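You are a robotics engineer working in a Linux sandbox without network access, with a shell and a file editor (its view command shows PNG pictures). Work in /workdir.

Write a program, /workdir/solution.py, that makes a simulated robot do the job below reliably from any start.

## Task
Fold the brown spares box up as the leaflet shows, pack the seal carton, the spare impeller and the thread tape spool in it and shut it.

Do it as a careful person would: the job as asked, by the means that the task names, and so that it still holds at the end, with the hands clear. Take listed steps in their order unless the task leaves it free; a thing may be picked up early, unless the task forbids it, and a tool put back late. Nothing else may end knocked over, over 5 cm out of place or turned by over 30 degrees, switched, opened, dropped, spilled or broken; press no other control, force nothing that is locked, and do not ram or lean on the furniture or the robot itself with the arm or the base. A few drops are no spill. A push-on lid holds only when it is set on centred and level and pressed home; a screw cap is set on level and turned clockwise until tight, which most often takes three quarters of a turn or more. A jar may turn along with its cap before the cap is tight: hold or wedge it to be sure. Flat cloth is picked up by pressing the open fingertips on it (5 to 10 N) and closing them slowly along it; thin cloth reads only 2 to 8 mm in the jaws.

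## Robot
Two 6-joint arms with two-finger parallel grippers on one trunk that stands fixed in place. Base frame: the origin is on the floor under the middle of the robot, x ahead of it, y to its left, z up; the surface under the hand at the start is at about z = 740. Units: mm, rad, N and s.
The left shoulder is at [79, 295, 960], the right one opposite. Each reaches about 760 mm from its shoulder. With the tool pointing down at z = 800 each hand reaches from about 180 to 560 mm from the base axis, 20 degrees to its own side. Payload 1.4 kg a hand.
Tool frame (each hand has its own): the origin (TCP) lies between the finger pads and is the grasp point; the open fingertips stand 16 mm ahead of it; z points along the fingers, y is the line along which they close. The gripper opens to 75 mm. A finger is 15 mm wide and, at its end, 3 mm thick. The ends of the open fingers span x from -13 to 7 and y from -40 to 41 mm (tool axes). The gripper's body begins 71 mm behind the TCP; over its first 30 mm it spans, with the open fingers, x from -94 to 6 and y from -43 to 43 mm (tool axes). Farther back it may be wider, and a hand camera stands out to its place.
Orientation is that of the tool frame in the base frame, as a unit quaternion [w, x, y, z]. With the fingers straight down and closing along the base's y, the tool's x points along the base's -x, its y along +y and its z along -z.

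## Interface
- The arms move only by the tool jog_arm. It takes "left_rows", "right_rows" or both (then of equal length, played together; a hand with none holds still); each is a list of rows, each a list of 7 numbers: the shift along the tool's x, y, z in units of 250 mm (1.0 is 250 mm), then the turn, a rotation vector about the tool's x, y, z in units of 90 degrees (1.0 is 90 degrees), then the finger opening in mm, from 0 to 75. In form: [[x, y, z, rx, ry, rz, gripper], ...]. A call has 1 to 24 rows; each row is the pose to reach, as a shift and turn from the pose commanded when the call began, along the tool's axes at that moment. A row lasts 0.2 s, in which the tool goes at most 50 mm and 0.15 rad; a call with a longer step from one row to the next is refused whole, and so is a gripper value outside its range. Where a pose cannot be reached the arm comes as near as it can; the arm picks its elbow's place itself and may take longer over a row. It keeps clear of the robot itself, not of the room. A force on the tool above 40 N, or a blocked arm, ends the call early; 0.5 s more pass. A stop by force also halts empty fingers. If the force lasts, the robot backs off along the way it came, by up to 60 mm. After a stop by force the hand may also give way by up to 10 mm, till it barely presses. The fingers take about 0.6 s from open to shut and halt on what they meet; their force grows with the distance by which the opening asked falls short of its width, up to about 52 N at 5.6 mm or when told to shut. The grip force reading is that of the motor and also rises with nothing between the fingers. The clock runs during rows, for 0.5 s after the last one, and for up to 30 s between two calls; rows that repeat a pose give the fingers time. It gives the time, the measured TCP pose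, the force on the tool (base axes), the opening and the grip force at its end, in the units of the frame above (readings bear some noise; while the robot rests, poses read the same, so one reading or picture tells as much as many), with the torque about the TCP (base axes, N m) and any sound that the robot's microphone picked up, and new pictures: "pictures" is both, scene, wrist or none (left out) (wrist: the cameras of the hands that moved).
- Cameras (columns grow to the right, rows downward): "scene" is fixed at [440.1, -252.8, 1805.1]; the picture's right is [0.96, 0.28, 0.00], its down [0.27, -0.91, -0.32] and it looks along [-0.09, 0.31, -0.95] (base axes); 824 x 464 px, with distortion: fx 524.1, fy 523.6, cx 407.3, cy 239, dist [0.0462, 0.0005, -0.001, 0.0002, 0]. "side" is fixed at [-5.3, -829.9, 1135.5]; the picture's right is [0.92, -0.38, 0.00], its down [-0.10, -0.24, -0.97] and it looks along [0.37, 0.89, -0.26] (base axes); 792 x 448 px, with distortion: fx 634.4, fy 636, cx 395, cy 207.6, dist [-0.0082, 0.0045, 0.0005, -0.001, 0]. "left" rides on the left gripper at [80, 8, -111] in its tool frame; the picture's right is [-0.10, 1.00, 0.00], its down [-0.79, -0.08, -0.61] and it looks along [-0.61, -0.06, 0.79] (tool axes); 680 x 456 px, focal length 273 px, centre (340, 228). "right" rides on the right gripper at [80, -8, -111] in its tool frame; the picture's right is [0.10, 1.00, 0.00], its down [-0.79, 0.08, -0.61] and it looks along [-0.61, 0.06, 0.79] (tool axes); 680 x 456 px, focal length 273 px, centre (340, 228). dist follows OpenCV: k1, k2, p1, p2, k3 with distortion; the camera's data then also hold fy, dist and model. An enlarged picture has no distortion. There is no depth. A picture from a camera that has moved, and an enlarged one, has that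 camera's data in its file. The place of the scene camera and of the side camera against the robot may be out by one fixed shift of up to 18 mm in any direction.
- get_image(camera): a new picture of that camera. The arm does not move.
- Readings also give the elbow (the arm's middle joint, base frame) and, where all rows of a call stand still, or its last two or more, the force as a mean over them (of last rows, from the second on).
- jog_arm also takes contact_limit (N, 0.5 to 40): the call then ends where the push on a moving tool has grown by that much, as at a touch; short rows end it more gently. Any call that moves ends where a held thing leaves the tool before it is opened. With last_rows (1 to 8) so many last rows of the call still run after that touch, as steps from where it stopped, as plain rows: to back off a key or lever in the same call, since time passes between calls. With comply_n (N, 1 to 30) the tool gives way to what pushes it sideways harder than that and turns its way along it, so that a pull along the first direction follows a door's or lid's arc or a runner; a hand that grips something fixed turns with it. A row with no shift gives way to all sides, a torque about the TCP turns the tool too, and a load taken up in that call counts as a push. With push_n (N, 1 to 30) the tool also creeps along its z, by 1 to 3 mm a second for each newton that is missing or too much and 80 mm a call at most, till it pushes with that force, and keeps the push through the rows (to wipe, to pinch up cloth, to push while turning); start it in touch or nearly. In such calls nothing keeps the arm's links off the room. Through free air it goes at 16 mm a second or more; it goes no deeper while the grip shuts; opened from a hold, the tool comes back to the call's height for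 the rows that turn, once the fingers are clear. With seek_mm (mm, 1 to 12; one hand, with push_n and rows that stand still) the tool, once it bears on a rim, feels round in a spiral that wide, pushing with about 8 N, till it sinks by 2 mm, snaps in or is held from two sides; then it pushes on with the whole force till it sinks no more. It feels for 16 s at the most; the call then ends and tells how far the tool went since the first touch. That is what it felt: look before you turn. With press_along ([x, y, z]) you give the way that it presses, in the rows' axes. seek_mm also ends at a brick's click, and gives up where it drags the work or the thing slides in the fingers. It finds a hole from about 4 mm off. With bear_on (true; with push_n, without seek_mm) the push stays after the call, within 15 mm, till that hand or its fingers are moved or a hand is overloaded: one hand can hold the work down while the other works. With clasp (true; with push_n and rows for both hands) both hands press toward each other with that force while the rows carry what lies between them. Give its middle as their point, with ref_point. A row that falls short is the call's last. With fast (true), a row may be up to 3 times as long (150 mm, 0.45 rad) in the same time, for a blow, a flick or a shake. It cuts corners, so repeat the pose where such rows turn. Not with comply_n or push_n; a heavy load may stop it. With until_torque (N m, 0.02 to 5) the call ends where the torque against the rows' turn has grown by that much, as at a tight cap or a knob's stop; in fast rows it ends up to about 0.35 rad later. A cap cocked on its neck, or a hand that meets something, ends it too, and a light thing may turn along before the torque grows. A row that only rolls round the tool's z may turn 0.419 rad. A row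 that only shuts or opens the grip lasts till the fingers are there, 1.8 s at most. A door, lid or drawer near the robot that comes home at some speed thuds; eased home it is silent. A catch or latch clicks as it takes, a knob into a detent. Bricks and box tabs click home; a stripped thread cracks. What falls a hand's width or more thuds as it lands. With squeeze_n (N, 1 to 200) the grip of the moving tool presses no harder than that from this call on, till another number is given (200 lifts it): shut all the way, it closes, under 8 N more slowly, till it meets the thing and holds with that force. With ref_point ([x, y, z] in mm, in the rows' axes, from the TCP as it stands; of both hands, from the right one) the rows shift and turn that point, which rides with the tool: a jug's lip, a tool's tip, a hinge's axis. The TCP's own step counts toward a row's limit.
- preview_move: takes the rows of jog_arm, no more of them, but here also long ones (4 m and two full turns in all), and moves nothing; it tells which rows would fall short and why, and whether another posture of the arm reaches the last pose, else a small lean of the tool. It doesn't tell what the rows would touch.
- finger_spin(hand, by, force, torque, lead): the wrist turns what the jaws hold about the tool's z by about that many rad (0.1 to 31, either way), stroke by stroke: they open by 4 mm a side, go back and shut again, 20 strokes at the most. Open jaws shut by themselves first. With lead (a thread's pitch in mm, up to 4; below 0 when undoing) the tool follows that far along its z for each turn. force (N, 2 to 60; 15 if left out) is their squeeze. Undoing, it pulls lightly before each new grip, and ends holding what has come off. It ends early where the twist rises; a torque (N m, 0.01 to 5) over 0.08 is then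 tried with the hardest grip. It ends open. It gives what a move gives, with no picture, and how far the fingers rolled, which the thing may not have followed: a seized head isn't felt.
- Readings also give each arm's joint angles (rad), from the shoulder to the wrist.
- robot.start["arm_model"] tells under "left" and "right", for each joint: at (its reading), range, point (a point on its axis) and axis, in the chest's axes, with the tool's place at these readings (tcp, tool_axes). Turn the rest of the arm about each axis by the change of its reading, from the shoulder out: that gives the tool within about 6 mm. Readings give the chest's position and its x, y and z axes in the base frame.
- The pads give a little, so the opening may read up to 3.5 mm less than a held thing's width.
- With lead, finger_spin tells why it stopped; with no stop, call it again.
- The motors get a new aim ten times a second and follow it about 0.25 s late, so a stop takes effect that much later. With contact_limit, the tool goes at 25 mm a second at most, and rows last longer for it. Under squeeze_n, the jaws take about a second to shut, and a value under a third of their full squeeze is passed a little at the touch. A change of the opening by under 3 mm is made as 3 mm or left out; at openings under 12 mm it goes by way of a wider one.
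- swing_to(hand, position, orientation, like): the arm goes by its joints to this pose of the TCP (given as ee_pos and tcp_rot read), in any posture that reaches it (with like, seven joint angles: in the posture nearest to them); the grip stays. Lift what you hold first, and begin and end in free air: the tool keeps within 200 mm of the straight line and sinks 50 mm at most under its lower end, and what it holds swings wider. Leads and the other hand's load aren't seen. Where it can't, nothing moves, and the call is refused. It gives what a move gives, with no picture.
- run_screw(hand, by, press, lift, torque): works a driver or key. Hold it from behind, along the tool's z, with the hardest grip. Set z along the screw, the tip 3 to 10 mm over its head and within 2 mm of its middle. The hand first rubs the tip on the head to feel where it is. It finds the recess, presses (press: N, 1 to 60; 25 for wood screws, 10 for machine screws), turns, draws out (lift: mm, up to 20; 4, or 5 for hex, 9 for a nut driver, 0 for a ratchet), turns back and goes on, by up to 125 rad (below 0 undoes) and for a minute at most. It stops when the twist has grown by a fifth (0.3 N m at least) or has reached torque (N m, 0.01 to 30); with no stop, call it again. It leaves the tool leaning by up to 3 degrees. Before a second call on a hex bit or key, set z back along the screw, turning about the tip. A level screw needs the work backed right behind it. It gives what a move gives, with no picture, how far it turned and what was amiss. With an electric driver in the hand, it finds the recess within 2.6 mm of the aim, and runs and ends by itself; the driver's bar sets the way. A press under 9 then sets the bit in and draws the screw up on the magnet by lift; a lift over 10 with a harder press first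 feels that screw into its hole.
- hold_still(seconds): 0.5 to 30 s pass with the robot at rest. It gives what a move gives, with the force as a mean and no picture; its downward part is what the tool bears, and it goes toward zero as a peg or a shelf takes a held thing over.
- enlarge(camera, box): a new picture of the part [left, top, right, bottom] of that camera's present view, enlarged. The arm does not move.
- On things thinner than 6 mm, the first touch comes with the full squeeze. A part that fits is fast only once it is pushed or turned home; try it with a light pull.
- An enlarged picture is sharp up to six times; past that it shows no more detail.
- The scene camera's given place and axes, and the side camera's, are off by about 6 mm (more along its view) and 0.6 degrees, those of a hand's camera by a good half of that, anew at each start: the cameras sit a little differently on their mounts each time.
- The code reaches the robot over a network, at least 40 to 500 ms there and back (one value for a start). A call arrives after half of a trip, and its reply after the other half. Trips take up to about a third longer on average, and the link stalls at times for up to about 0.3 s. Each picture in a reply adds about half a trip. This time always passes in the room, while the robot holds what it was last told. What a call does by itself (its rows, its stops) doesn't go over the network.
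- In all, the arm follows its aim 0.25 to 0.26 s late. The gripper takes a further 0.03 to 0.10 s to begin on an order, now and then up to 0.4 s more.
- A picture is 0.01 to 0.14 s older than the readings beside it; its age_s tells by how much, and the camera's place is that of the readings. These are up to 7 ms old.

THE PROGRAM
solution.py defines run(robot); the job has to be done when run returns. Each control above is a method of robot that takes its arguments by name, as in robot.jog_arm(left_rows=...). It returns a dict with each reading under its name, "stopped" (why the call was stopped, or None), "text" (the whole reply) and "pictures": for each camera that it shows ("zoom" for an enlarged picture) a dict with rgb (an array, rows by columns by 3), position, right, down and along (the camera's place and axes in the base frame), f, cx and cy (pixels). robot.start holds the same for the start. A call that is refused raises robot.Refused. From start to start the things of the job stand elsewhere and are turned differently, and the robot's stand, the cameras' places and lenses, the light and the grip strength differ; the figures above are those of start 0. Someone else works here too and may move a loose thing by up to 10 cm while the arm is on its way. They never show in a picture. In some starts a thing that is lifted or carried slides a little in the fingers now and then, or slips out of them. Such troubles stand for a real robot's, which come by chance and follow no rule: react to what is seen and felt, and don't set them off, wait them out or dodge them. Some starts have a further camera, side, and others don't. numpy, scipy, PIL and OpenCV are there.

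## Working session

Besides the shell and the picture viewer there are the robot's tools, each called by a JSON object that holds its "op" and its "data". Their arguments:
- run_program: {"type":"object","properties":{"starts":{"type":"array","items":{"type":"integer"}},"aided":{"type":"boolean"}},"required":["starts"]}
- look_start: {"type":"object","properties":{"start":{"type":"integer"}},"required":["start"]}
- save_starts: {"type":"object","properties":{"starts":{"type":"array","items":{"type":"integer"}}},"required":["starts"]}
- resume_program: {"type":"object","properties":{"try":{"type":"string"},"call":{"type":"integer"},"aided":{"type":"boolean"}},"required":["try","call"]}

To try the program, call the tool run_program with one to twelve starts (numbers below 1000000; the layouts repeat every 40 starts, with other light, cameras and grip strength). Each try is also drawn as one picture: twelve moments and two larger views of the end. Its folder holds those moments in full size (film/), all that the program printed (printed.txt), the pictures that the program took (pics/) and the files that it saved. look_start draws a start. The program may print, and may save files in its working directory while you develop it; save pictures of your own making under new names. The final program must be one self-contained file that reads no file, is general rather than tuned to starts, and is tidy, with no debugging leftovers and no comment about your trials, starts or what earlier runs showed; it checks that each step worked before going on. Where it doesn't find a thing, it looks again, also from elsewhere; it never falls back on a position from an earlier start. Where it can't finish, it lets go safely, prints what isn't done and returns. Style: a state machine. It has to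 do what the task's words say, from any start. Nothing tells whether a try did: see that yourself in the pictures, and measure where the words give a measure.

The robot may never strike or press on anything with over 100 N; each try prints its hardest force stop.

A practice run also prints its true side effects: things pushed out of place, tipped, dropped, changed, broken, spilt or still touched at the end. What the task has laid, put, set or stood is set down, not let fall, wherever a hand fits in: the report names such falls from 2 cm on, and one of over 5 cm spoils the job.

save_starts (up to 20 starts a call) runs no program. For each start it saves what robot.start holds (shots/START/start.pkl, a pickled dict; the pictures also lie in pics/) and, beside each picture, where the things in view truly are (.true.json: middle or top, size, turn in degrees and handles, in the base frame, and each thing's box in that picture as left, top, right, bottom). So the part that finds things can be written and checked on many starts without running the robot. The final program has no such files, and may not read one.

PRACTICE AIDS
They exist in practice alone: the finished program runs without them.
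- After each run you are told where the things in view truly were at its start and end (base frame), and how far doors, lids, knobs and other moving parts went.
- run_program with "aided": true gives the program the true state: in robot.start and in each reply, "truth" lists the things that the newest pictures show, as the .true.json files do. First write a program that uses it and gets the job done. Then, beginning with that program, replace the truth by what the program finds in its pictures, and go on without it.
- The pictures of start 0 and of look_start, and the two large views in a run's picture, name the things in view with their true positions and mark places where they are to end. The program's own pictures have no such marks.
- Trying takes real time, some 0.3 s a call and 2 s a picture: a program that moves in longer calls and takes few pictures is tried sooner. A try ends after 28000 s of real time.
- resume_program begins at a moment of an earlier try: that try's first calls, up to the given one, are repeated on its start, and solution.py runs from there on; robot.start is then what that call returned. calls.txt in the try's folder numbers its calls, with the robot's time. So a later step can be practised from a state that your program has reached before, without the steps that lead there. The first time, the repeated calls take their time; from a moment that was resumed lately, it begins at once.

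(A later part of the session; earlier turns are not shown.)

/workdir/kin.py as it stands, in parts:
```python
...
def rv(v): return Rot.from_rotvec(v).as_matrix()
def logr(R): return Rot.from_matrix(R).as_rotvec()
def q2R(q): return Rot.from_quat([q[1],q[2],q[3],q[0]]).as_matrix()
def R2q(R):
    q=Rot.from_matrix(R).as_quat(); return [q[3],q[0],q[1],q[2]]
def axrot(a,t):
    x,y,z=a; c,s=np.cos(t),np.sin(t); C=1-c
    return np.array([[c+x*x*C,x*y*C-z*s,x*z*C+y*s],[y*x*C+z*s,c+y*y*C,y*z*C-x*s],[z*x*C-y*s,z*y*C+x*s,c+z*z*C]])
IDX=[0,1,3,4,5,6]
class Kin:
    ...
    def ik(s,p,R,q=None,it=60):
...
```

{"op": "run_program", "data": {"starts": [16]}}

```text
start 16: the program ran to its end; ended at 26 s after 11 calls; force stops 0; side effects: none; picture: runs/005_start16/film.png
truly, at the start (base frame, mm): brown spares box middle [467.0, 157.0, 741.0], turned -9.0 degrees; seal carton middle [424.0, -114.0, 752.0], turned -102.0 degrees; brown spares box inside top [468.0, 159.0, 743.0], turned -9.0 degrees; spare impeller middle [623.0, -53.0, 751.0], turned -101.0 degrees; thread tape spool middle [578.0, -142.0, 749.0], turned 11.0 degrees; brown spares box left side middle [355.0, 176.0, 741.0], turned to -0.0 degrees (shut 90.0, open 0.0); brown spares box left back ear middle [370.0, 267.0, 741.0], turned to 0.0 degrees (shut 90.0, open 0.0); brown spares box left front ear middle [340.0, 85.0, 741.0], turned to -0.0 degrees (shut 90.0, open 0.0); brown spares box back wall middle [483.0, 250.0, 741.0], turned to -0.0 degrees (shut 90.0, open 0.0); brown spares box front wall middle [452.0, 64.0, 741.0], turned to -0.0 degrees (shut 90.0, open 0.0); brown spares box wall top middle [447.0, 34.0, 741.0], turned to -0.0 degrees (shut 90.0, open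 0.0); brown spares box left lid wing middle [397.0, 358.0, 741.0], turned to 0.0 degrees (shut 90.0, open 0.0); brown spares box inner wall middle [442.0, 4.0, 741.0], turned to -0.0 degrees (shut 90.0, open 0.0); brown spares box lid middle [497.0, 338.0, 741.0], turned to -0.0 degrees (shut 90.0, open 0.0); brown spares box right side middle [580.0, 139.0, 741.0], turned to -0.0 degrees (shut 90.0, open 0.0); brown spares box right back ear middle [595.0, 230.0, 741.0], turned to 0.0 degrees (shut 90.0, open 0.0)
truly, at the end (base frame, mm): brown spares box middle [467.0, 157.0, 742.0], turned -9.0 degrees; seal carton middle [424.0, -114.0, 752.0], turned -102.0 degrees; brown spares box inside top [468.0, 159.0, 743.0], turned -9.0 degrees; spare impeller middle [623.0, -53.0, 751.0], turned -101.0 degrees; thread tape spool middle [578.0, -142.0, 749.0], turned 11.0 degrees; brown spares box left side middle [355.0, 176.0, 741.0], turned to -0.0 degrees (shut 90.0, open 0.0); brown spares box left back ear middle [370.0, 267.0, 742.0], turned to 0.0 degrees (shut 90.0, open 0.0); brown spares box left front ear middle [340.0, 85.0, 742.0], turned to 0.0 degrees (shut 90.0, open 0.0); brown spares box back wall middle [483.0, 250.0, 742.0], turned to 0.0 degrees (shut 90.0, open 0.0); brown spares box front wall middle [452.0, 64.0, 742.0], turned to -0.0 degrees (shut 90.0, open 0.0); brown spares box wall top middle [447.0, 34.0, 742.0], turned to -0.0 degrees (shut 90.0, open 0.0); brown spares box left lid wing middle [397.0, 358.0, 742.0], turned to 0.0 degrees (shut 90.0, open 0.0); brown spares box inner wall middle [442.0, 4.0, 742.0], turned to -0.0 degrees (shut 90.0, open 0.0); brown spares box lid middle [497.0, 338.0, 742.0], turned to -0.0 degrees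 (shut 90.0, open 0.0); brown spares box right side middle [580.0, 139.0, 741.0], turned to 0.0 degrees (shut 90.0, open 0.0); brown spares box right back ear middle [595.0, 230.0, 741.0], turned to 0.0 degrees (shut 90.0, open 0.0)
truly, parts that move: brown spares box left side turns from 90 (shut) to 0 (open) degrees: -0 at the start, -0 to -0 on the way, -0 at the end; brown spares box left back ear turns from 90 (shut) to 0 (open) degrees: 0 at the start, 0 to 0 on the way, 0 at the end; brown spares box left front ear turns from 90 (shut) to 0 (open) degrees: -0 at the start, -0 to -0 on the way, 0 at the end; brown spares box back wall turns from 90 (shut) to 0 (open) degrees: -0 at the start, -0 to -0 on the way, 0 at the end; brown spares box front wall turns from 90 (shut) to 0 (open) degrees: -0 at the start, -0 to -0 on the way, -0 at the end; brown spares box wall top turns from 90 (shut) to 0 (open) degrees: -0 at the start, -0 to -0 on the way, -0 at the end; brown spares box left lid wing turns from 90 (shut) to 0 (open) degrees: 0 at the start, 0 to 0 on the way, 0 at the end; brown spares box inner wall turns from 90 (shut) to 0 (open) degrees: -0 at the start, -0 to -0 on the way, -0 at the end
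2, 0.14, -0.34]
right_moment: [-0.01, 0.01, 0.01]
right_finger_gap: 74.9
right_gripper_force: 0.1
right_joint angles: [-0.532, 0.098, 0.0, 1.703, 1.335, 1.576, -0.527]
right_elbow: [99.1, -323.1, 1222.8]
left joints allow a turn about the tool's z of: [2.443, -1.745]
chest position: [0.0, 0.2, 960.1]
chest axes: [[1.0, 0.0, 0.0], [0.0, 1.0, 0.0], [0.0, 0.0, 1.0]] 0.9842784404754639
time: 10.4
left_ee_pos: [351.4, 180.5, 908.0]
left_tcp_rot: [0.006, 0.0, 1.0, -0.007]
left_wrist_force: [0.4, -0.2, -0.3]
left_mean force: [0.02, 0.05, 0.52]
left_moment: [0.05, 0.02, 0.01]
left_finger_gap: 0.0
left_gripper_force: 42.9
left_joint angles: [0.339, 0.337, 0.0, 1.714, 1.073, 1.562, 0.339]
left_elbow: [161.0, 263.9, 1208.9]
right_ee_pos: [273.1, -452.5, 984.9]
right_tcp_rot: [0.001, 0.002, 1.0, -0.004]
right_wrist_force: [0.7, 0.0, 0.1]
right_mean force: [0.03, 0.02, 0.0]
right_moment: [-0.02, -0.01, 0.0]
right_finger_gap: 74.9
right_gripper_force: 0.0
right_joint angles: [-0.532, 0.098, 0.0, 1.703, 1.335, 1.576, -0.527]
right_elbow: [99.1, -323.1, 1222.8]
chest position: [0.0, 0.2, 960.1]
chest axes: [[1.0, 0.0, 0.0], [0.0, 1.0, 0.0], [0.0, 0.0, 1.0]] 2.0395095348358154
left hand would fall short: row 2 (row 2: the arm can't take that pose from this posture; short by 315.0 mm and 0.0 rad; no clear posture reaches the last pose from here) 2.3483991622924805
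2.84197735786438
3.19521427154541
time: 18.9
left_ee_pos: [354.0, 178.7, 759.3]
left_tcp_rot: [0.006, 0.0, 1.0, -0.007]
left_wrist_force: [1.8, -0.3, 2.4]
left_moment: [0.0, 0.03, 0.0]
left_finger_gap: 0.0
left_gripper_force: 42.4
left_joint angles: [0.34, 0.62, 0.0, 1.958, 0.548, 1.562, 0.34]
left_elbow: [223.0, 242.2, 1174.8]
right_ee_pos: [273.1, -452.6, 984.9]
right_tcp_rot: [0.001, 0.002, 1.0, -0.004]
right_wrist_force: [0.4, -0.2, -0.2]
right_moment: [0.02, 0.0, -0.02]
right_finger_gap: 74.9
right_gripper_force: 0.0
right_joint angles: [-0.532, 0.098, 0.0, 1.703, 1.335, 1.576, -0.527]
right_elbow: [99.1, -323.1, 1222.8]
left joints allow a turn about the tool's z of: [2.443, -1.745]
chest position: [0.0, 0.2, 960.1]
chest axes: [[1.0, 0.0, 0.0], [0.0, 1.0, 0.0], [0.0, 0.0, 1.0]]
stopped in row 17 (left hand): the force on the tool changed by as much as was asked; the commanded pose now lies on the row's line, as far along as the tool got 5.514753580093384
[353.7, 178.4, 759.3] [1.2, 0.0, 2.0]
[353.7, 178.4, 759.3] [1.7, 0.4, 0.9]
[353.7, 178.4, 759.3] [0.2, 0.4, 0.0]
[346.3, 181.1, 802.7] [-0.3, -0.1, -1.0]
```

```bash
cd /workdir; head -12 runs/005_start16/printed.txt | cut -c1-300; grep -n "^\['" runs/005_start16/printed.txt; python3 -c "
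import pickle;print(pickle.load(open('shots/16/start.pkl','rb'))['text'][:130])"; cat runs/005_start16/calls.txt; ls runs/005_start16/pics; python3 -c "
import cv2,numpy as np,glob
d='runs/005_start16'
a=cv2.imread(d+'/z_a.png');b=cv2.imread(sorted(glob.glob(d+'/pics/*left.png'))[-1])
cv2.imwrite('m.png',np.hstack([cv2.resize(a,(808,456)),b]))"
```

```text
/workdir/runs/005_start16 ['.link', 'solution.py', 'printed.txt', 'pics'] True
time: 2.7
left_ee_pos: [351.9, 179.7, 909.1]
left_tcp_rot: [0.008, 0.001, 1.0, -0.007]
left_wrist_force: [0.3, -0.2, 0.4]
left_moment: [0.0, 0.03, -0.02]
left_finger_gap: 74.9
left_gripper_force: 0.1
left_joint angles: [0.34, 0.337, 0.0, 1.712, 1.075, 1.562, 0.339]
left_elbow: [161.0, 263.9, 1208.9]
right_ee_pos: [273.1, -452.5, 984.9]
right_tcp_rot: [0.001, 0.002, 1.0, -0.004]
22:['stopped', 'text', 'time', 'left_ee_pos', 'left_tcp_rot', 'left_wrist_force', 'left_moment', 'left_finger_gap', 'left_gripper_force', 'left_joint angles', 'left_elbow', 'right_ee_pos', 'right_tcp_rot', 'right_wrist_force', 'right_moment', 'right_finger_gap', 'right_gripper_force', 'right_joint angles', 'right_elbow', "left joints allow a turn about the tool's z of", 'chest position', 'chest axes', 'pictures']
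time: 0.0
left_ee_pos: [350.0, 180.9, 953.6]
left_tcp_rot: [0.002, 0.001, 1.0, -0.004]
left_wrist_force: [0.0, 0.3, -0.2]
left_mom
1 2.7 s jog_arm
2 4.7 s jog_arm
3 10.4 s hold_still
4 10.6 s preview_move
5 10.9 s enlarge
6 11.3 s get_image
7 18.9 s jog_arm
8 20.5 s jog_arm
9 21.9 s jog_arm
10 23.2 s jog_arm
11 26.0 s jog_arm
000_left.json
000_left.png
000_right.json
000_right.png
000_scene.json
000_scene.png
000_side.json
000_side.png
006_zoom.json
006_zoom.png
007_left.json
007_left.png
008_left.json
008_left.png
008_scene.json
008_scene.png
```

View /workdir/m.png

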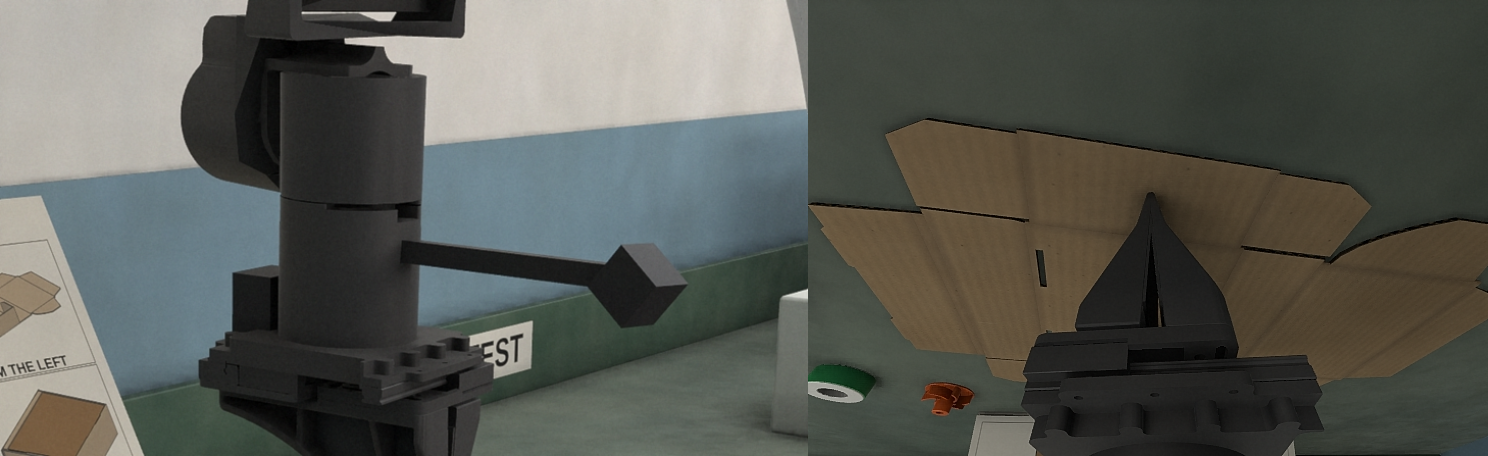

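```bash
cd /workdir; cat > lib0.py <<'E'
import numpy as np, cv2, pickle
from kin import *
DOWN=np.array([[-1.,0,0],[0,1,0],[0,0,-1]])
Z=np.array([0,0,1.])
def Rz(t): return axrot(Z,t)
def unit(v): v=np.array(v,float); return v/np.linalg.norm(v)
def tool(z,x=None,y=None):
    z=unit(z)
    if x is not None: x=unit(np.array(x)-np.dot(x,z)*z); y=np.cross(z,x)
    else: y=unit(np.array(y)-np.dot(y,z)*z); x=np.cross(y,z)
    return np.array([x,y,z]).T
class Bot:
    def __init__(s,robot):
        s.robot=robot; s.r=robot.start
        s.kin={h:Kin(robot.start,h) for h in('left','right')}
        s.cmd={h:s.pose(h) for h in s.kin}; s.grip={h:s.r[h+'_finger_gap'] for h in s.kin}
        s.grip={h:(0 if g<1 else min(75,g)) for h,g in s.grip.items()}
    def pose(s,h): return np.array(s.r[h+'_ee_pos']),q2R(s.r[h+'_tcp_rot'])
    def q(s,h): return np.array(s.r[h+'_joint angles'])[IDX]
    def F(s,h): return np.array(s.r.get(h+'_mean force',s.r[h+'_wrist_force']))
    def swing(s,h,p,R):
        s.r=s.robot.swing_to(hand=h,position=list(map(float,p)),orientation=list(map(float,R2q(R)))); s.cmd[h]=(np.array(p,float),R)
    def play(s,paths,**kw):
        n=max(len(v) for v in paths.values())
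        paths={h:list(v)+[v[-1]]*(n-len(v)) for h,v in paths.items()}
        pics=kw.pop('pictures',None)
        for a in range(0,n,24):
            args=dict(kw)
            for h,v in paths.items():
                p0,R0=s.cmd[h]
                args[h+'_rows']=[[*map(float,R0.T@(p-p0)/250),*map(float,logr(R0.T@R)/(np.pi/2)),float(g)] for p,R,g in v[a:a+24]]
            if pics and a+24>=n: args['pictures']=pics
            s.r=s.robot.jog_arm(**args)
            for h,v in paths.items():
                seg=v[a:a+24]
                if s.r['stopped']:
                    pm,_=s.pose(h); best=None; prev=s.cmd[h]
                    for p,R,g in seg:
                        d=p-prev[0]; t=np.clip(np.dot(pm-prev[0],d)/max(d@d,1e-9),0,1); pp=prev[0]+t*d
                        e=np.linalg.norm(pp-pm)
                        if best is None or e<best[0]: best=(e,pp,rv(t*logr(R@prev[1].T))@prev[1],g)
                        prev=(p,R)
                    s.cmd[h]=best[1:3]; s.grip[h]=best[3]
                else: s.cmd[h]=seg[-1][:2]; s.grip[h]=seg[-1][2]
            if s.r['stopped']: print('STOP',s.r['stopped']); break
        return s.r
    def line(s,h,wps,step=40,rstep=0.13):
        p0,R0=s.cmd[h]; g=s.grip[h]; out=[]
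        for w in wps:
            p=p0 if w[0] is None else np.array(w[0],float); R=R0 if len(w)<2 or w[1] is None else w[1]; g=w[2] if len(w)>2 else g
            d=logr(R@R0.T); n=int(max(1,np.ceil(np.linalg.norm(p-p0)/step),np.ceil(np.linalg.norm(d)/rstep)))
            out+=[(p0+(p-p0)*i/n,rv(d*i/n)@R0,g) for i in range(1,n+1)]
            p0,R0=p,R
        return out
    def move(s,h,*wps,step=40,**kw): return s.play({h:s.line(h,wps,step)},**kw)
    def zoom(s,cam,c,half,name=None):
        P=s.robot.start['pictures'][cam] if cam in s.robot.start['pictures'] else s.cams[cam]
        d=np.array(c)-P['position']; z=d@P['along']; u=P['cx']+P['f']*(d@P['right'])/z; v=P['cy']+P['f']*(d@P['down'])/z
        w=half*P['f']/z; H,W=P['rgb'].shape[:2]; hh=w*H/W
        u=np.clip(u,w,W-w); v=np.clip(v,hh,H-hh)
        r=s.robot.enlarge(camera=cam,box=[int(u-w),int(v-hh),int(u+w),int(v+hh)])
        if 'truth' in r: s.r['truth']=r['truth']
        if name: cv2.imwrite(name+'.png',r['pictures']['zoom']['rgb'][...,::-1])
        return r['pictures']['zoom']
E
cat > solution.py <<'E'
import sys; sys.path.insert(0,'/workdir')
from lib0 import *
def run(robot):
    b=Bot(robot); h='left'
    cam=robot.start['pictures']['side']; c=np.array([330,380,960.])
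    d=unit((c-cam['position'])*[1,1,0]); log=[]
    dd=unit(c-cam['position'])
    for name,R,g in [('a',tool(-Z,y=-d),0),('b',tool(-Z,x=-d),0),('c',tool(-Z,x=-d),75)]:
        b.swing(h,c,R); b.play({h:[(c,R,g)]*5})
        p,Rm=b.pose(h)
        P=b.zoom('side',p+[0,0,50],170,'g_'+name); log.append((p,Rm,P))
    pickle.dump(log,open('grip.pkl','wb'))
    rng=np.random.default_rng(0); log=[]
    b.swing(h,[400,200,900],DOWN)
    b.swing('right',[350,-250,900],DOWN)
    base={'left':np.array([400,200,900.]),'right':np.array([350,-250,900.])}
    for i in range(60):
        paths={}
        for h in base:
            if i%3==0: p=base[h]+rng.uniform(-1,1,3)*[80,80,40]; R=rv(rng.uniform(-1,1,3)*[.5,.5,.9])@DOWN
            else: p=b.cmd[h][0]+rng.normal(size=3)*(6 if i%3==1 else 15); R=rv(rng.normal(size=3)*.03)@b.cmd[h][1]
            paths[h]=b.line(h,[(p,R)],step=40 if i%2 else 10)
        b.play(paths)
        log.append({h:(b.cmd[h],b.pose(h),b.q(h),b.F(h),b.r[h+'_moment']) for h in base})
    pickle.dump((log,b.kin),open('fric.pkl','wb'))
E
```

```text
(no output)
```

{"op": "run_program", "data": {"starts": [16]}}

```text
start 16: the program ran to its end; ended at 117 s after 71 calls; force stops 0; side effects: none; picture: runs/006_start16/film.png
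truly, at the start (base frame, mm): brown spares box middle [467.0, 157.0, 741.0], turned -9.0 degrees; seal carton middle [424.0, -114.0, 752.0], turned -102.0 degrees; brown spares box inside top [468.0, 159.0, 743.0], turned -9.0 degrees; spare impeller middle [623.0, -53.0, 751.0], turned -101.0 degrees; thread tape spool middle [578.0, -142.0, 749.0], turned 11.0 degrees; brown spares box left side middle [355.0, 176.0, 741.0], turned to -0.0 degrees (shut 90.0, open 0.0); brown spares box left back ear middle [370.0, 267.0, 741.0], turned to 0.0 degrees (shut 90.0, open 0.0); brown spares box left front ear middle [340.0, 85.0, 741.0], turned to -0.0 degrees (shut 90.0, open 0.0); brown spares box back wall middle [483.0, 250.0, 741.0], turned to -0.0 degrees (shut 90.0, open 0.0); brown spares box front wall middle [452.0, 64.0, 741.0], turned to -0.0 degrees (shut 90.0, open 0.0); brown spares box wall top middle [447.0, 34.0, 741.0], turned to -0.0 degrees (shut 90.0, open 0.0); brown spares box left lid wing middle [397.0, 358.0, 741.0], turned to 0.0 degrees (shut 90.0, open 0.0); brown spares box inner wall middle [442.0, 4.0, 741.0], turned to -0.0 degrees (shut 90.0, open 0.0); brown spares box lid middle [497.0, 338.0, 741.0], turned to -0.0 degrees (shut 90.0, open 0.0); brown spares box right side middle [580.0, 139.0, 741.0], turned to -0.0 degrees (shut 90.0, open 0.0); brown spares box right back ear middle [595.0, 230.0, 741.0], turned to 0.0 degrees (shut 90.0, open 0.0)
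truly, at the end (base frame, mm): brown spares box middle [467.0, 157.0, 741.0], turned -9.0 degrees; seal carton middle [424.0, -114.0, 752.0], turned -102.0 degrees; brown spares box inside top [468.0, 159.0, 743.0], turned -9.0 degrees; spare impeller middle [623.0, -53.0, 751.0], turned -101.0 degrees; thread tape spool middle [578.0, -142.0, 749.0], turned 11.0 degrees; brown spares box left back ear middle [370.0, 267.0, 741.0], turned to 0.0 degrees (shut 90.0, open 0.0); brown spares box back wall middle [483.0, 250.0, 741.0], turned to -0.0 degrees (shut 90.0, open 0.0); brown spares box left lid wing middle [397.0, 358.0, 741.0], turned to 0.0 degrees (shut 90.0, open 0.0); brown spares box lid middle [497.0, 338.0, 741.0], turned to -0.0 degrees (shut 90.0, open 0.0); brown spares box left side middle [355.0, 176.0, 741.0], turned to -0.0 degrees (shut 90.0, open 0.0); brown spares box lid flap middle [511.0, 421.0, 741.0], turned to -0.0 degrees (shut 90.0, open 0.0); brown spares box right lid wing middle [599.0, 324.0, 741.0], turned to 0.0 degrees (shut 90.0, open 0.0); brown spares box right back ear middle [595.0, 230.0, 741.0], turned to 0.0 degrees (shut 90.0, open 0.0); brown spares box left front ear middle [340.0, 85.0, 741.0], turned to -0.0 degrees (shut 90.0, open 0.0); brown spares box right side middle [580.0, 139.0, 741.0], turned to -0.0 degrees (shut 90.0, open 0.0); brown spares box front wall middle [452.0, 64.0, 741.0], turned to -0.0 degrees (shut 90.0, open 0.0)
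truly, parts that move: brown spares box left side turns from 90 (shut) to 0 (open) degrees: -0 at the start, -0 to -0 on the way, -0 at the end; brown spares box left back ear turns from 90 (shut) to 0 (open) degrees: 0 at the start, 0 to 0 on the way, 0 at the end; brown spares box left front ear turns from 90 (shut) to 0 (open) degrees: -0 at the start, -0 to -0 on the way, -0 at the end; brown spares box back wall turns from 90 (shut) to 0 (open) degrees: -0 at the start, -0 to -0 on the way, -0 at the end; brown spares box front wall turns from 90 (shut) to 0 (open) degrees: -0 at the start, -0 to -0 on the way, -0 at the end; brown spares box wall top turns from 90 (shut) to 0 (open) degrees: -0 at the start, -0 to -0 on the way, -0 at the end; brown spares box left lid wing turns from 90 (shut) to 0 (open) degrees: 0 at the start, 0 to 0 on the way, 0 at the end; brown spares box inner wall turns from 90 (shut) to 0 (open) degrees: -0 at the start, -0 to -0 on the way, -0 at the end
```

```bash
cd /workdir; cat > fr.py <<'E'
from lib0 import *
import glob
d=sorted(glob.glob('runs/*start16'))[-1]
log,kin=pickle.load(open(d+'/fric.pkl','rb'))
np.set_printoptions(precision=1,suppress=True,linewidth=200)
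for h in ['left']:
    qp=None
    for L in log[:36]:
        cmd,pose,q,F,M=L[h]
        qc,e=kin[h].ik(*cmd,q); p,R=kin[h].fk(q)
        if qp is not None: print('dq',(qc-qp)*1e3,'err',(q-qc)*1e3,'dp',pose[0]-cmd[0],'fk',p-pose[0])
        qp=qc
I=[cv2.imread(d+f'/g_{c}.png') for c in 'abc']
cv2.imwrite('m.png',np.hstack([i[:,130:-130] for i in I]))
E
python3 fr.py
```

```text
dq [  0.  -38.2 106.5 -78.9 -20.1 -13.1] err [  4.8  19.  -11.4  12.4  13.3   6.2] dp [-1.3 -0.6 -5.1] fk [-0.1  0.4 -0.2]
dq [-13.9  59.8 -42.6 -26.3 -26.3 -11. ] err [  1.8 -13.8  10.2   6.8   8.6   5.2] dp [-3.6 -0.2  2. ] fk [0.6 0.6 0.4]
dq [   30.3  -191.3  -251.1   462.6   468.4 -1026.4] err [ -4.5  16.6 -12.7  -1.8  -4.8  12.5] dp [ 3.4 -0.5 -2.8] fk [-0.2  0.5 -0.1]
dq [-38.6  41.  -70.1  30.1 -34.5 -22.1] err [  5.1 -15.5   8.4  -3.9   3.8   6.6] dp [-0.8 -1.4  3.1] fk [-0.2  0.   0.1]
dq [ 39.3 -16.1 -75.4  95.1 -18.   30.6] err [-5.2  5.6 10.8 -3.   7.8 -4.9] dp [-1.   3.1 -4.1] fk [-0.3  0.3 -0.2]
dq [-147.1  -98.   407.7 -315.9   77.6 1060.2] err [  2.9  12.6 -11.    8.9  -6.8  -9.1] dp [ 0.  -2.  -1.3] fk [0.1 0.3 0.3]
dq [ 21.3   3.2  26.  -19.3  14.6  62. ] err [ -6.4   9.4  -9.    7.1  -7.4 -10.1] dp [ 0.3  0.7 -0.2] fk [ 0.1  0.5 -0.2]
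dq [-45.   -9.1   0.  -20.8 -13.4 -88.9] err [ 3.6 11.5 -2.   5.9  4.  10.8] dp [-1.1 -1.2 -3.5] fk [-0.2  0.2  0.5]
dq [  221.6    44.5   -49.6   302.8  -251.4 -1620.1] err [-171.   -22.    27.6 -216.9   91.4  911.9] dp [36.7 28.  -8.2] fk [0.2 0.1 0.4]
dq [ -0.6  22.3 -51.9  46.3  38.8 -33.5] err [-173.4  -22.3   25.5 -190.2   54.6  899.4] dp [29.4 24.3 -5. ] fk [ 0.5 -0.1  0.3]
dq [  2.9 -68.4  77.3 -19.   24.3  48.4] err [-145.3   34.   -30.9 -162.2   44.3  914. ] dp [37.1 10.  -9.7] fk [0.1 0.3 0.5]
dq [  291.1   646.2 -1197.9    -4.9   224.1   332.9] err [-443.4 -298.2  673.1   83.7  -94.8  579.1] dp [-52.3 148.3 -17. ] fk [0.2 0.4 0.2]
dq [ 30.6  -6.4   0.    2.1  24.2 -36.4] err [-463.  -273.8  642.1   91.6  -98.   602.5] dp [-48.5 157.8 -20. ] fk [ 0.1 -0.1  0.3]
dq [ 38.3 -36.5   0.  -25.5  -2.4  41. ] err [-500.3 -237.3  642.1  117.1  -95.6  561.5] dp [-49.8 179.7 -44.8] fk [ 0.1 -0.   0.4]
dq [ 115.2 -786.1 1372.7 -523.   398.6  857.4] err [-171.5  105.8   93.4  202.    62.7  953.1] dp [-34.7  64.  -52.3] fk [ 0.3  0.3 -0. ]
dq [ 38.8 -14.7  -9.   48.1  19.5  91.8] err [-172.4  125.5   62.4  218.9   46.2  955.2] dp [-24.8  60.4 -50.5] fk [-0.2  0.7 -0. ]
dq [  12.  -118.    89.8   14.6  -18.8  -25.5] err [-105.3  208.6  -12.4  237.4   57.  1024.7] dp [-17.5  32.4 -55.1] fk [-0.1  0.3  0.3]
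dq [-763.1  110.6  251.9 -703.8 -642.7  209.7] err [ -77.2 -906.1  842.7   33.2  597.7  778. ] dp [-186.8   78.   -37. ] fk [0.6 0.3 0.6]
dq [-15.3  35.1 -16.  -24.7 -57.9 -37.1] err [-142.9 -939.2  891.8  -39.1  577.5  718.1] dp [-187.8   84.1  -35.1] fk [-0.1  0.1 -0.2]
dq [  33.  -189.8  133.5   75.7    2.5   21. ] err [ 240.1 -862.4  716.3  171.2  763.  1067.1] dp [-153.4   50.2  -45.8] fk [ 0.2 -0.1 -0.1]
dq [ 174.8  678.7 -926.4 1098.2  440.6    4.6] err [-358.7 -592.1 1068.7 -510.  -146.5  678.6] dp [-154.5   33.9  -42.2] fk [-0.1  0.3  0. ]
dq [ 16.4 -40.5  62.  -35.7  19.8  18.4] err [-347.1 -551.6 1006.7 -471.3 -166.3  689.2] dp [-147.8   31.1  -42.3] fk [-0.1  0.2  0. ]
dq [-11.5 -96.8 143.7 -85.2 -27.1  24.3] err [-278.6 -520.8  930.9 -412.1 -144.2  759.9] dp [-141.8   18.5  -43.4] fk [-0.1  0.3 -0.2]
dq [  276.7  -261.9   225.5  -169.1  -160.5 -1004. ] err [-113.3 -255.9  534.5 -326.9   30.3  956.9] dp [-74.   17.1 -48.8] fk [ 0.   0.1 -0. ]
dq [ 18.9 -19.3   3.   45.2  20.7 -92.9] err [ -97.2 -234.6  496.5 -323.1    3.6  969.9] dp [-70.1   7.6 -48.2] fk [ 0.4 -0.2  0. ]
dq [  2.3  -6.9 -62.6  85.3 -43.    2.5] err [ -96.4 -241.7  521.1 -359.4    8.6  965.4] dp [-64.1   6.2 -53.8] fk [-0.3  0.7  0.1]
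dq [-270.7 -344.4  594.2 -840.4   25.3  -76. ] err [ 296.3 -307.3  416.9  214.   557.3 1277.4] dp [-155.6   13.5  -41.7] fk [-0.1  0.5 -0.1]
dq [-22.   29.7 -49.4  57.1 -63.8 -50.9] err [ 275.3 -390.   482.3  121.9  576.1 1235.3] dp [-153.2   16.4  -41.2] fk [ 0.2 -0.1 -0.1]
dq [ 24.9 -87.2 -10.3  46.6  58.6  67.2] err [ 316.4 -310.8  408.6  246.2  576.5 1294.1] dp [-154.9   13.7  -46.4] fk [0.4 0.2 0.4]
dq [ 111.   569.8 -833.   634.1 -301.8  525.8] err [-260.6 -575.5  890.6 -526.9  266.3  765.2] dp [-74.7 106.  -47.7] fk [-0.1  0.2  0.1]
dq [ 24.2  -7.9 -18.6   4.4  48.1   0.5] err [-266.8 -548.6  858.2 -495.3  254.2  765.7] dp [-70.3 109.2 -46.4] fk [0.1 0.3 0.4]
dq [   2.2  -71.4  152.  -107.2   -8.9  -16.3] err [-220.9 -485.2  771.2 -454.1  286.1  798. ] dp [-64.2  97.3 -47.9] fk [-0.1  0.3  0.1]
dq [ 423.2  153.7  -30.7  328.1  795.4 1315.9] err [-293.2   27.2  175.    -0.2 -240.3  643.1] dp [ -6.1  64.6 -46.6] fk [0.5 0.2 0.3]
dq [ -7.  -21.7  46.8  -8.4  -5.3  28.5] err [-284.2   47.9  130.1    8.2 -235.   614.6] dp [  0.5  57.2 -44.2] fk [-0.   0.4  0.2]
dq [-13.4 123.6 -89.1   8.3  19.1 -19. ] err [-312.8   21.3  177.2   -5.1 -254.1  624.6] dp [ -8.2  70.2 -44.1] fk [ 0.2 -0.   0.3]
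```

View /workdir/m.png

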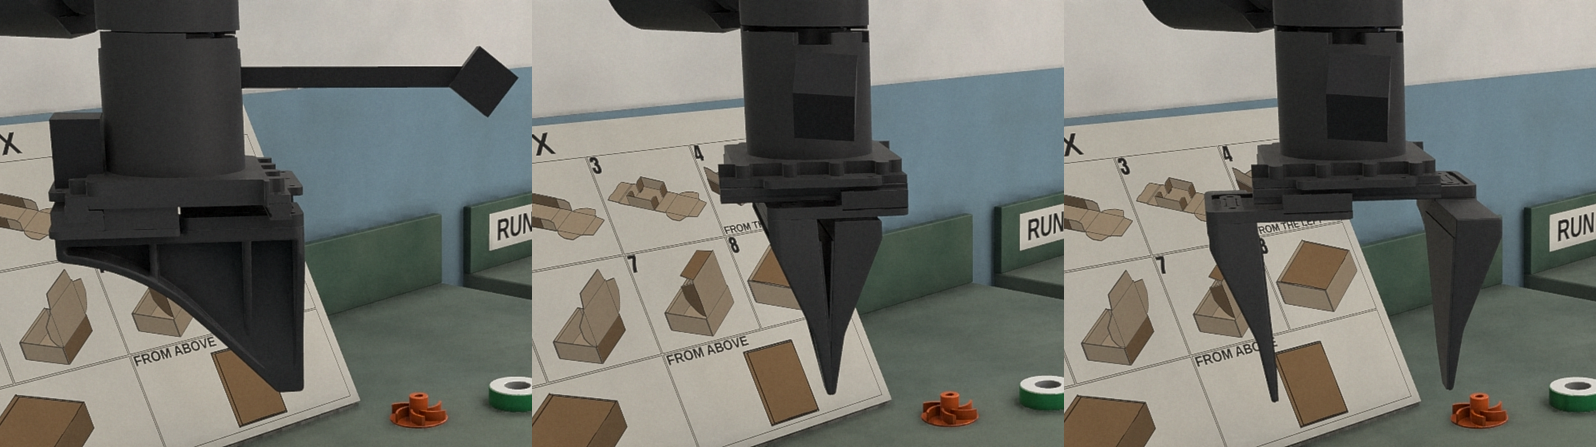

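```bash
cd /workdir; cat > gp.py <<'E'
from lib0 import *
log=pickle.load(open('runs/006_start16/grip.pkl','rb'))
out=[]
S=3.5
for k,(p,R,P) in enumerate(log):
    a=np.arange(-115,115,1/S) if k==0 else np.arange(-80,80,1/S); zz=np.arange(-150,30,1/S)
    A,ZZ=np.meshgrid(a,zz)
    X=p+(A[...,None]*R[:,0] if k==0 else A[...,None]*R[:,1]+5*R[:,0])+ZZ[...,None]*R[:,2]-P['position']
    z=X@P['along'];u=P['cx']+P['f']*(X@P['right'])/z;v=P['cy']+P['f']*(X@P['down'])/z
    r=cv2.remap(P['rgb'][...,::-1].copy(),u.astype('f4'),v.astype('f4'),cv2.INTER_CUBIC)
    r=np.clip(r*1.8,0,255).astype('u1')
    for x in range(-100,101,20):
        X0=int((x-a[0])*S); cv2.line(r,(X0,0),(X0,999),(0,255,255) if x==0 else (200,120,0)); cv2.putText(r,str(x),(X0+2,12),0,.4,(0,0,255))
    for y in range(-140,21,20):
        Y0=int((y+150)*S); cv2.line(r,(0,Y0),(999,Y0),(0,255,255) if y==0 else (200,120,0)); cv2.putText(r,str(y),(0,Y0-2),0,.4,(0,0,255))
    out.append(r)
cv2.imwrite('m.png',np.hstack(out))
log,kin=pickle.load(open('runs/006_start16/fric.pkl','rb'))
for L in log[8:10]:
    for h in L: print(h,L[h][0][0].round(),L[h][1][0],L[h][2],kin[h].ik(*L[h][0],L[h][2]))
E
python3 gp.py
```

```text
left [392. 282. 895.] [390.8 280.5 891.2] [-0.089  0.45   1.655  1.114  1.466  0.803] (array([-0.09258434,  0.43851078,  1.65696592,  1.10807962,  1.46197345,
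        0.79223076]), np.float64(0.030308285979681916))
right [ 425. -231.  916.] [ 423.  -232.8  917.9] [ 0.202  0.593  1.304  1.276  1.548 -0.251] (array([ 0.20788166,  0.61048537,  1.28512815,  1.28314961,  1.55628408,
       -0.24631834]), np.float64(0.04386518637267238))
left [326. 237. 909.] [363.2 265.1 900.9] [-0.042  0.461  1.635  1.194  1.302  0.084] (array([ 0.12900089,  0.48301937,  1.60740783,  1.41089563,  1.21058576,
       -0.82788879]), np.float64(0.001273741272551976))
right [ 391. -248.  934.] [ 407.4 -237.5  926.2] [0.201 0.721 1.117 1.525 1.705 0.339] (array([0.13848739, 1.01793766, 0.39803284, 1.53589   , 1.75527643,
       0.98567939]), np.float64(206.05216147072738))
```

View /workdir/m.png

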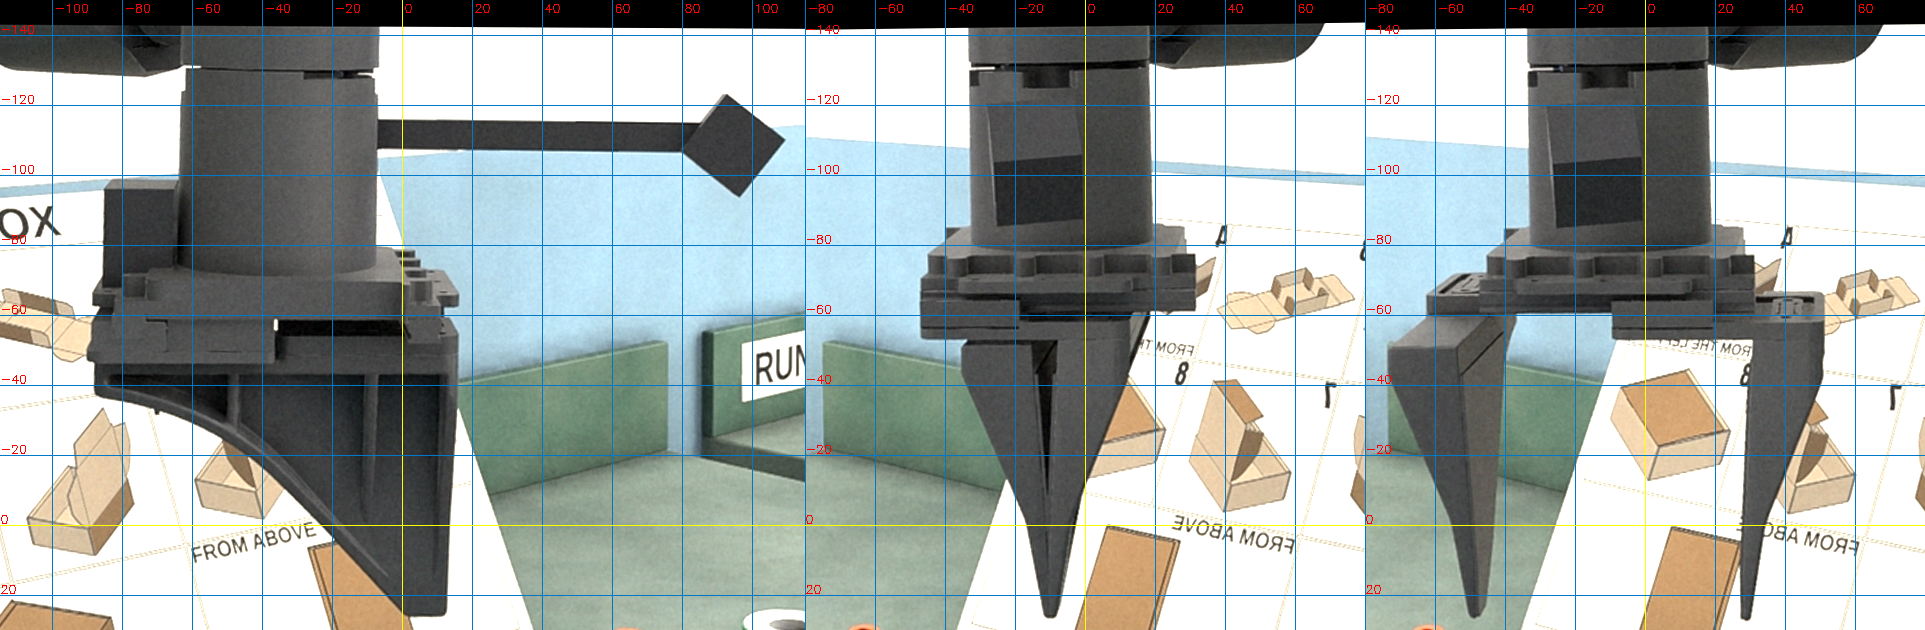

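```bash
cd /workdir
cat >> lib0.py <<'E'
np.set_printoptions(precision=1,suppress=True,linewidth=200)
SH={'left side':'L','right side':'R','front wall':'F','wall top':'T','inner wall':'I','back wall':'B','lid':'lid','lid flap':'flap','left front ear':'LF','right front ear':'RF','left back ear':'LB','right back ear':'RB','left lid wing':'LW','right lid wing':'RW'}
def things(r):
    t=r['truth']; t=t['things'] if isinstance(t,dict) else t
    return {x['name']:x for x in t}
class Exp(Bot):
    def __init__(s,robot):
        super().__init__(robot); s.ang={}; s.n=0
        s.cams=dict(robot.start['pictures'])
        for c in ('scene','side'):
            if c not in s.cams: s.cams[c]=robot.get_image(camera=c)['pictures'][c]
        s.c=None; s.look()
    def upd(s,r):
        d=things(r); new={}
        if 'brown spares box' in d:
            x=d['brown spares box']; s.c=np.array(x['centre']); s.tilt=x['tilt']; s.cz=s.c[2]; s.c[2]=740; s.yaw=x['yaw']; s.B=Rz(np.radians(s.yaw))
        for n,x in d.items():
            if 'now' in x and n[17:] in SH: new[SH[n[17:]]]=int(x['now'])
        s.ang.update(new); s.th=d; return new
    def look(s,tag='',half=190,at=(0,0,20),cams=('side','scene')):
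        new={}
        if s.c is None: s.upd(s.robot.get_image(camera='scene'))
        for cam in cams:
            s.zoom(cam,s.W(*at),half,f'e{s.n:02d}_{cam}'); new.update(s.upd(s.r))
        print(s.n,tag,'box',s.c[:2],s.yaw,'tilt',s.tilt,{k:v for k,v in new.items() if v},*[f"| {h[0]} tip{s.tip(h)} F{s.B.T@s.F(h)}" for h in s.kin], *[l for l in s.r['text'].split('\n') if 'sound' in l or 'heard' in l or 'short' in l]); s.n+=1
    def W(s,u,v,w): return s.c+s.B@np.array([u,v,w],float)
    def tip(s,h):
        p,R=s.pose(h); return s.B.T@(p+16*R[:,2]-s.c)
    def P(s,uvw,R,g=None):
        p=s.W(*uvw)-16*R[:,2]
        return (p,R) if g is None else (p,R,g)
    def T(s,z,x=None,y=None): return s.B@tool(z,x,y)
    def ok(s,h,p,R): 
        q,e=s.kin[h].ik(p,R,s.q(h)); 
        if e>1: print('IK FAIL',h,p,q,e)
        return e<1
def lean(deg,az):
    """tool z that points down and toward azimuth az (deg, box frame) by deg"""
    t=np.radians(deg);a=np.radians(az); return np.array([np.sin(t)*np.cos(a),np.sin(t)*np.sin(a),-np.cos(t)])
E
cat > mont.py <<'E'
import sys,glob,cv2,numpy as np
d=sorted(glob.glob('runs/*'))[-1] if sys.argv[1]=='-' else glob.glob('runs/'+sys.argv[1]+'*')[0]
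cols=int(sys.argv[2]); W=1560//cols; ims=[]
for pat in sys.argv[3:]:
    for f in sorted(glob.glob(d+'/'+pat+'.png')):
        i=cv2.imread(f); i=cv2.resize(i,(W,int(W*.57)),interpolation=cv2.INTER_AREA)
        i=np.clip(i*(110/max(60,i.mean()))**.7,0,255).astype('u1')
        cv2.putText(i,f.split('/')[-1][:-4],(3,14),0,.5,(0,255,255)); ims.append(i)
while len(ims)%cols: ims.append(0*ims[0])
cv2.imwrite('m.png',np.vstack([np.hstack(ims[i:i+cols]) for i in range(0,len(ims),cols)]))
E
cat > solution.py <<'E'
import sys; sys.path.insert(0,'/workdir')
from lib0 import *
def run(robot):
    b=Exp(robot); c0=b.c.copy()
    Rl=b.T(lean(25,0),x=[0,1,0]); Rr=b.T(lean(25,90),x=[-1,0,0])
    b.ok('left',*b.P([-160,10,0],Rl)); b.ok('left',*b.P([-60,10,40],Rl)); b.ok('right',*b.P([20,-30,0],Rr))
    b.swing('left',*b.P([-165,10,80],Rl)); b.swing('right',*b.P([20,-30,80],Rr))
    b.play({'left':b.line('left',[b.P([-165,10,25],Rl,0)],15),'right':b.line('right',[b.P([20,-30,25],Rr,0)],15)})
    b.move('right',b.P([20,-30,-30],Rr),step=10); b.look('hold')
    b.move('left',b.P([-165,10,-8],Rl),step=5); b.look('table')
    b.move('left',b.P([-128,10,-8],Rl),step=4); b.look('edge')
    for a in (8,16,25,35,45):
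        t=np.radians(a); b.move('left',b.P([-86.5-42*np.cos(t),10,42*np.sin(t)],Rl),step=3); b.look(a)
    b.move('left',b.P([-170,10,30],Rl),step=10); b.look('off')
E
```

```text
(no output)
```

{"op": "run_program", "data": {"starts": [16], "aided": true}}

```text
start 16: the program crashed; ended at 3 s after 5 calls; force stops 0; side effects: none; picture: runs/007_start16/film.png
truly, at the start (base frame, mm): brown spares box middle [467.0, 157.0, 741.0], turned -9.0 degrees; seal carton middle [424.0, -114.0, 752.0], turned -102.0 degrees; brown spares box inside top [468.0, 159.0, 743.0], turned -9.0 degrees; spare impeller middle [623.0, -53.0, 751.0], turned -101.0 degrees; thread tape spool middle [578.0, -142.0, 749.0], turned 11.0 degrees; brown spares box left side middle [355.0, 176.0, 741.0], turned to -0.0 degrees (shut 90.0, open 0.0); brown spares box left back ear middle [370.0, 267.0, 741.0], turned to 0.0 degrees (shut 90.0, open 0.0); brown spares box left front ear middle [340.0, 85.0, 741.0], turned to -0.0 degrees (shut 90.0, open 0.0); brown spares box back wall middle [483.0, 250.0, 741.0], turned to -0.0 degrees (shut 90.0, open 0.0); brown spares box front wall middle [452.0, 64.0, 741.0], turned to -0.0 degrees (shut 90.0, open 0.0); brown spares box wall top middle [447.0, 34.0, 741.0], turned to -0.0 degrees (shut 90.0, open 0.0); brown spares box left lid wing middle [397.0, 358.0, 741.0], turned to 0.0 degrees (shut 90.0, open 0.0); brown spares box inner wall middle [442.0, 4.0, 741.0], turned to -0.0 degrees (shut 90.0, open 0.0); brown spares box lid middle [497.0, 338.0, 741.0], turned to -0.0 degrees (shut 90.0, open 0.0); brown spares box right side middle [580.0, 139.0, 741.0], turned to -0.0 degrees (shut 90.0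, open 0.0); brown spares box right back ear middle [595.0, 230.0, 741.0], turned to 0.0 degrees (shut 90.0, open 0.0)
truly, at the end (base frame, mm): brown spares box middle [467.0, 157.0, 741.0], turned -9.0 degrees; seal carton middle [424.0, -114.0, 752.0], turned -102.0 degrees; brown spares box inside top [468.0, 159.0, 743.0], turned -9.0 degrees; spare impeller middle [623.0, -53.0, 751.0], turned -101.0 degrees; thread tape spool middle [578.0, -142.0, 749.0], turned 11.0 degrees; brown spares box left side middle [355.0, 176.0, 741.0], turned to -0.0 degrees (shut 90.0, open 0.0); brown spares box left back ear middle [370.0, 267.0, 741.0], turned to 0.0 degrees (shut 90.0, open 0.0); brown spares box left front ear middle [340.0, 85.0, 741.0], turned to -0.0 degrees (shut 90.0, open 0.0); brown spares box left lid wing middle [397.0, 358.0, 741.0], turned to 0.0 degrees (shut 90.0, open 0.0); brown spares box back wall middle [483.0, 250.0, 741.0], turned to -0.0 degrees (shut 90.0, open 0.0); brown spares box front wall middle [452.0, 64.0, 741.0], turned to -0.0 degrees (shut 90.0, open 0.0); brown spares box wall top middle [447.0, 34.0, 741.0], turned to -0.0 degrees (shut 90.0, open 0.0); brown spares box inner wall middle [442.0, 4.0, 741.0], turned to -0.0 degrees (shut 90.0, open 0.0); brown spares box lid middle [497.0, 338.0, 741.0], turned to -0.0 degrees (shut 90.0, open 0.0); brown spares box right side middle [580.0, 139.0, 741.0], turned to -0.0 degrees (shut 90.0, open 0.0); brown spares box right back ear middle [595.0, 230.0, 741.0], turned to 0.0 degrees (shut 90.0, open 0.0)
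truly, parts that move: brown spares box left side turns from 90 (shut) to 0 (open) degrees: -0 at the start, -0 to -0 on the way, -0 at the end; brown spares box left back ear turns from 90 (shut) to 0 (open) degrees: 0 at the start, 0 to 0 on the way, 0 at the end; brown spares box left front ear turns from 90 (shut) to 0 (open) degrees: -0 at the start, -0 to -0 on the way, -0 at the end; brown spares box back wall turns from 90 (shut) to 0 (open) degrees: -0 at the start, -0 to -0 on the way, -0 at the end; brown spares box front wall turns from 90 (shut) to 0 (open) degrees: -0 at the start, -0 to -0 on the way, -0 at the end; brown spares box wall top turns from 90 (shut) to 0 (open) degrees: -0 at the start, -0 to -0 on the way, -0 at the end; brown spares box left lid wing turns from 90 (shut) to 0 (open) degrees: 0 at the start, 0 to 0 on the way, 0 at the end; brown spares box inner wall turns from 90 (shut) to 0 (open) degrees: -0 at the start, -0 to -0 on the way, -0 at the end
0  box [467. 157.] -9.0 tilt 0 {} | l tip[-119.2    5.2  197.6] F[-0.   0.3 -0.2] | r tip[ -96.2 -632.6  228.9] F[0.  0.6 1.3]
IK FAIL right [481.  117.6 754.5] [0.6 1.7 0.  1.2 1.3 0.9] 8.71976269449573
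Traceback (most recent call last):
  File "solution.py", line 7, in run
    b.swing('left',*b.P([-165,10,80],Rl)); b.swing('right',*b.P([20,-30,80],Rr))
                                           ~~~~~~~^^^^^^^^^^^^^^^^^^^^^^^^^^^^^^
  File "/workdir/lib0.py", line 22, in swing
    s.r=s.robot.swing_to(hand=h,position=list(map(float,p)),orientation=list(map(float,R2q(R)))); s.cmd[h]=(np.array(p,float),R)
        ~~~~~~~~~~~~~~~~^^^^^^^^^^^^^^^^^^^^^^^^^^^^^^^^^^^^^^^^^^^^^^^^^^^^^^^^^^^^^^^^^^^^^^^^
Refused: it found no way there; nothing moved
```

```bash
cd /workdir; python3 mont.py - 3 'e0[1-9]_side'
```

```text
Traceback (most recent call last):
  File "/workdir/mont.py", line 10, in <module>
    cv2.imwrite('m.png',np.vstack([np.hstack(ims[i:i+cols]) for i in range(0,len(ims),cols)]))
                        ~~~~~~~~~^^^^^^^^^^^^^^^^^^^^^^^^^^^^^^^^^^^^^^^^^^^^^^^^^^^^^^^^^^^^
ValueError: need at least one array to concatenate
```

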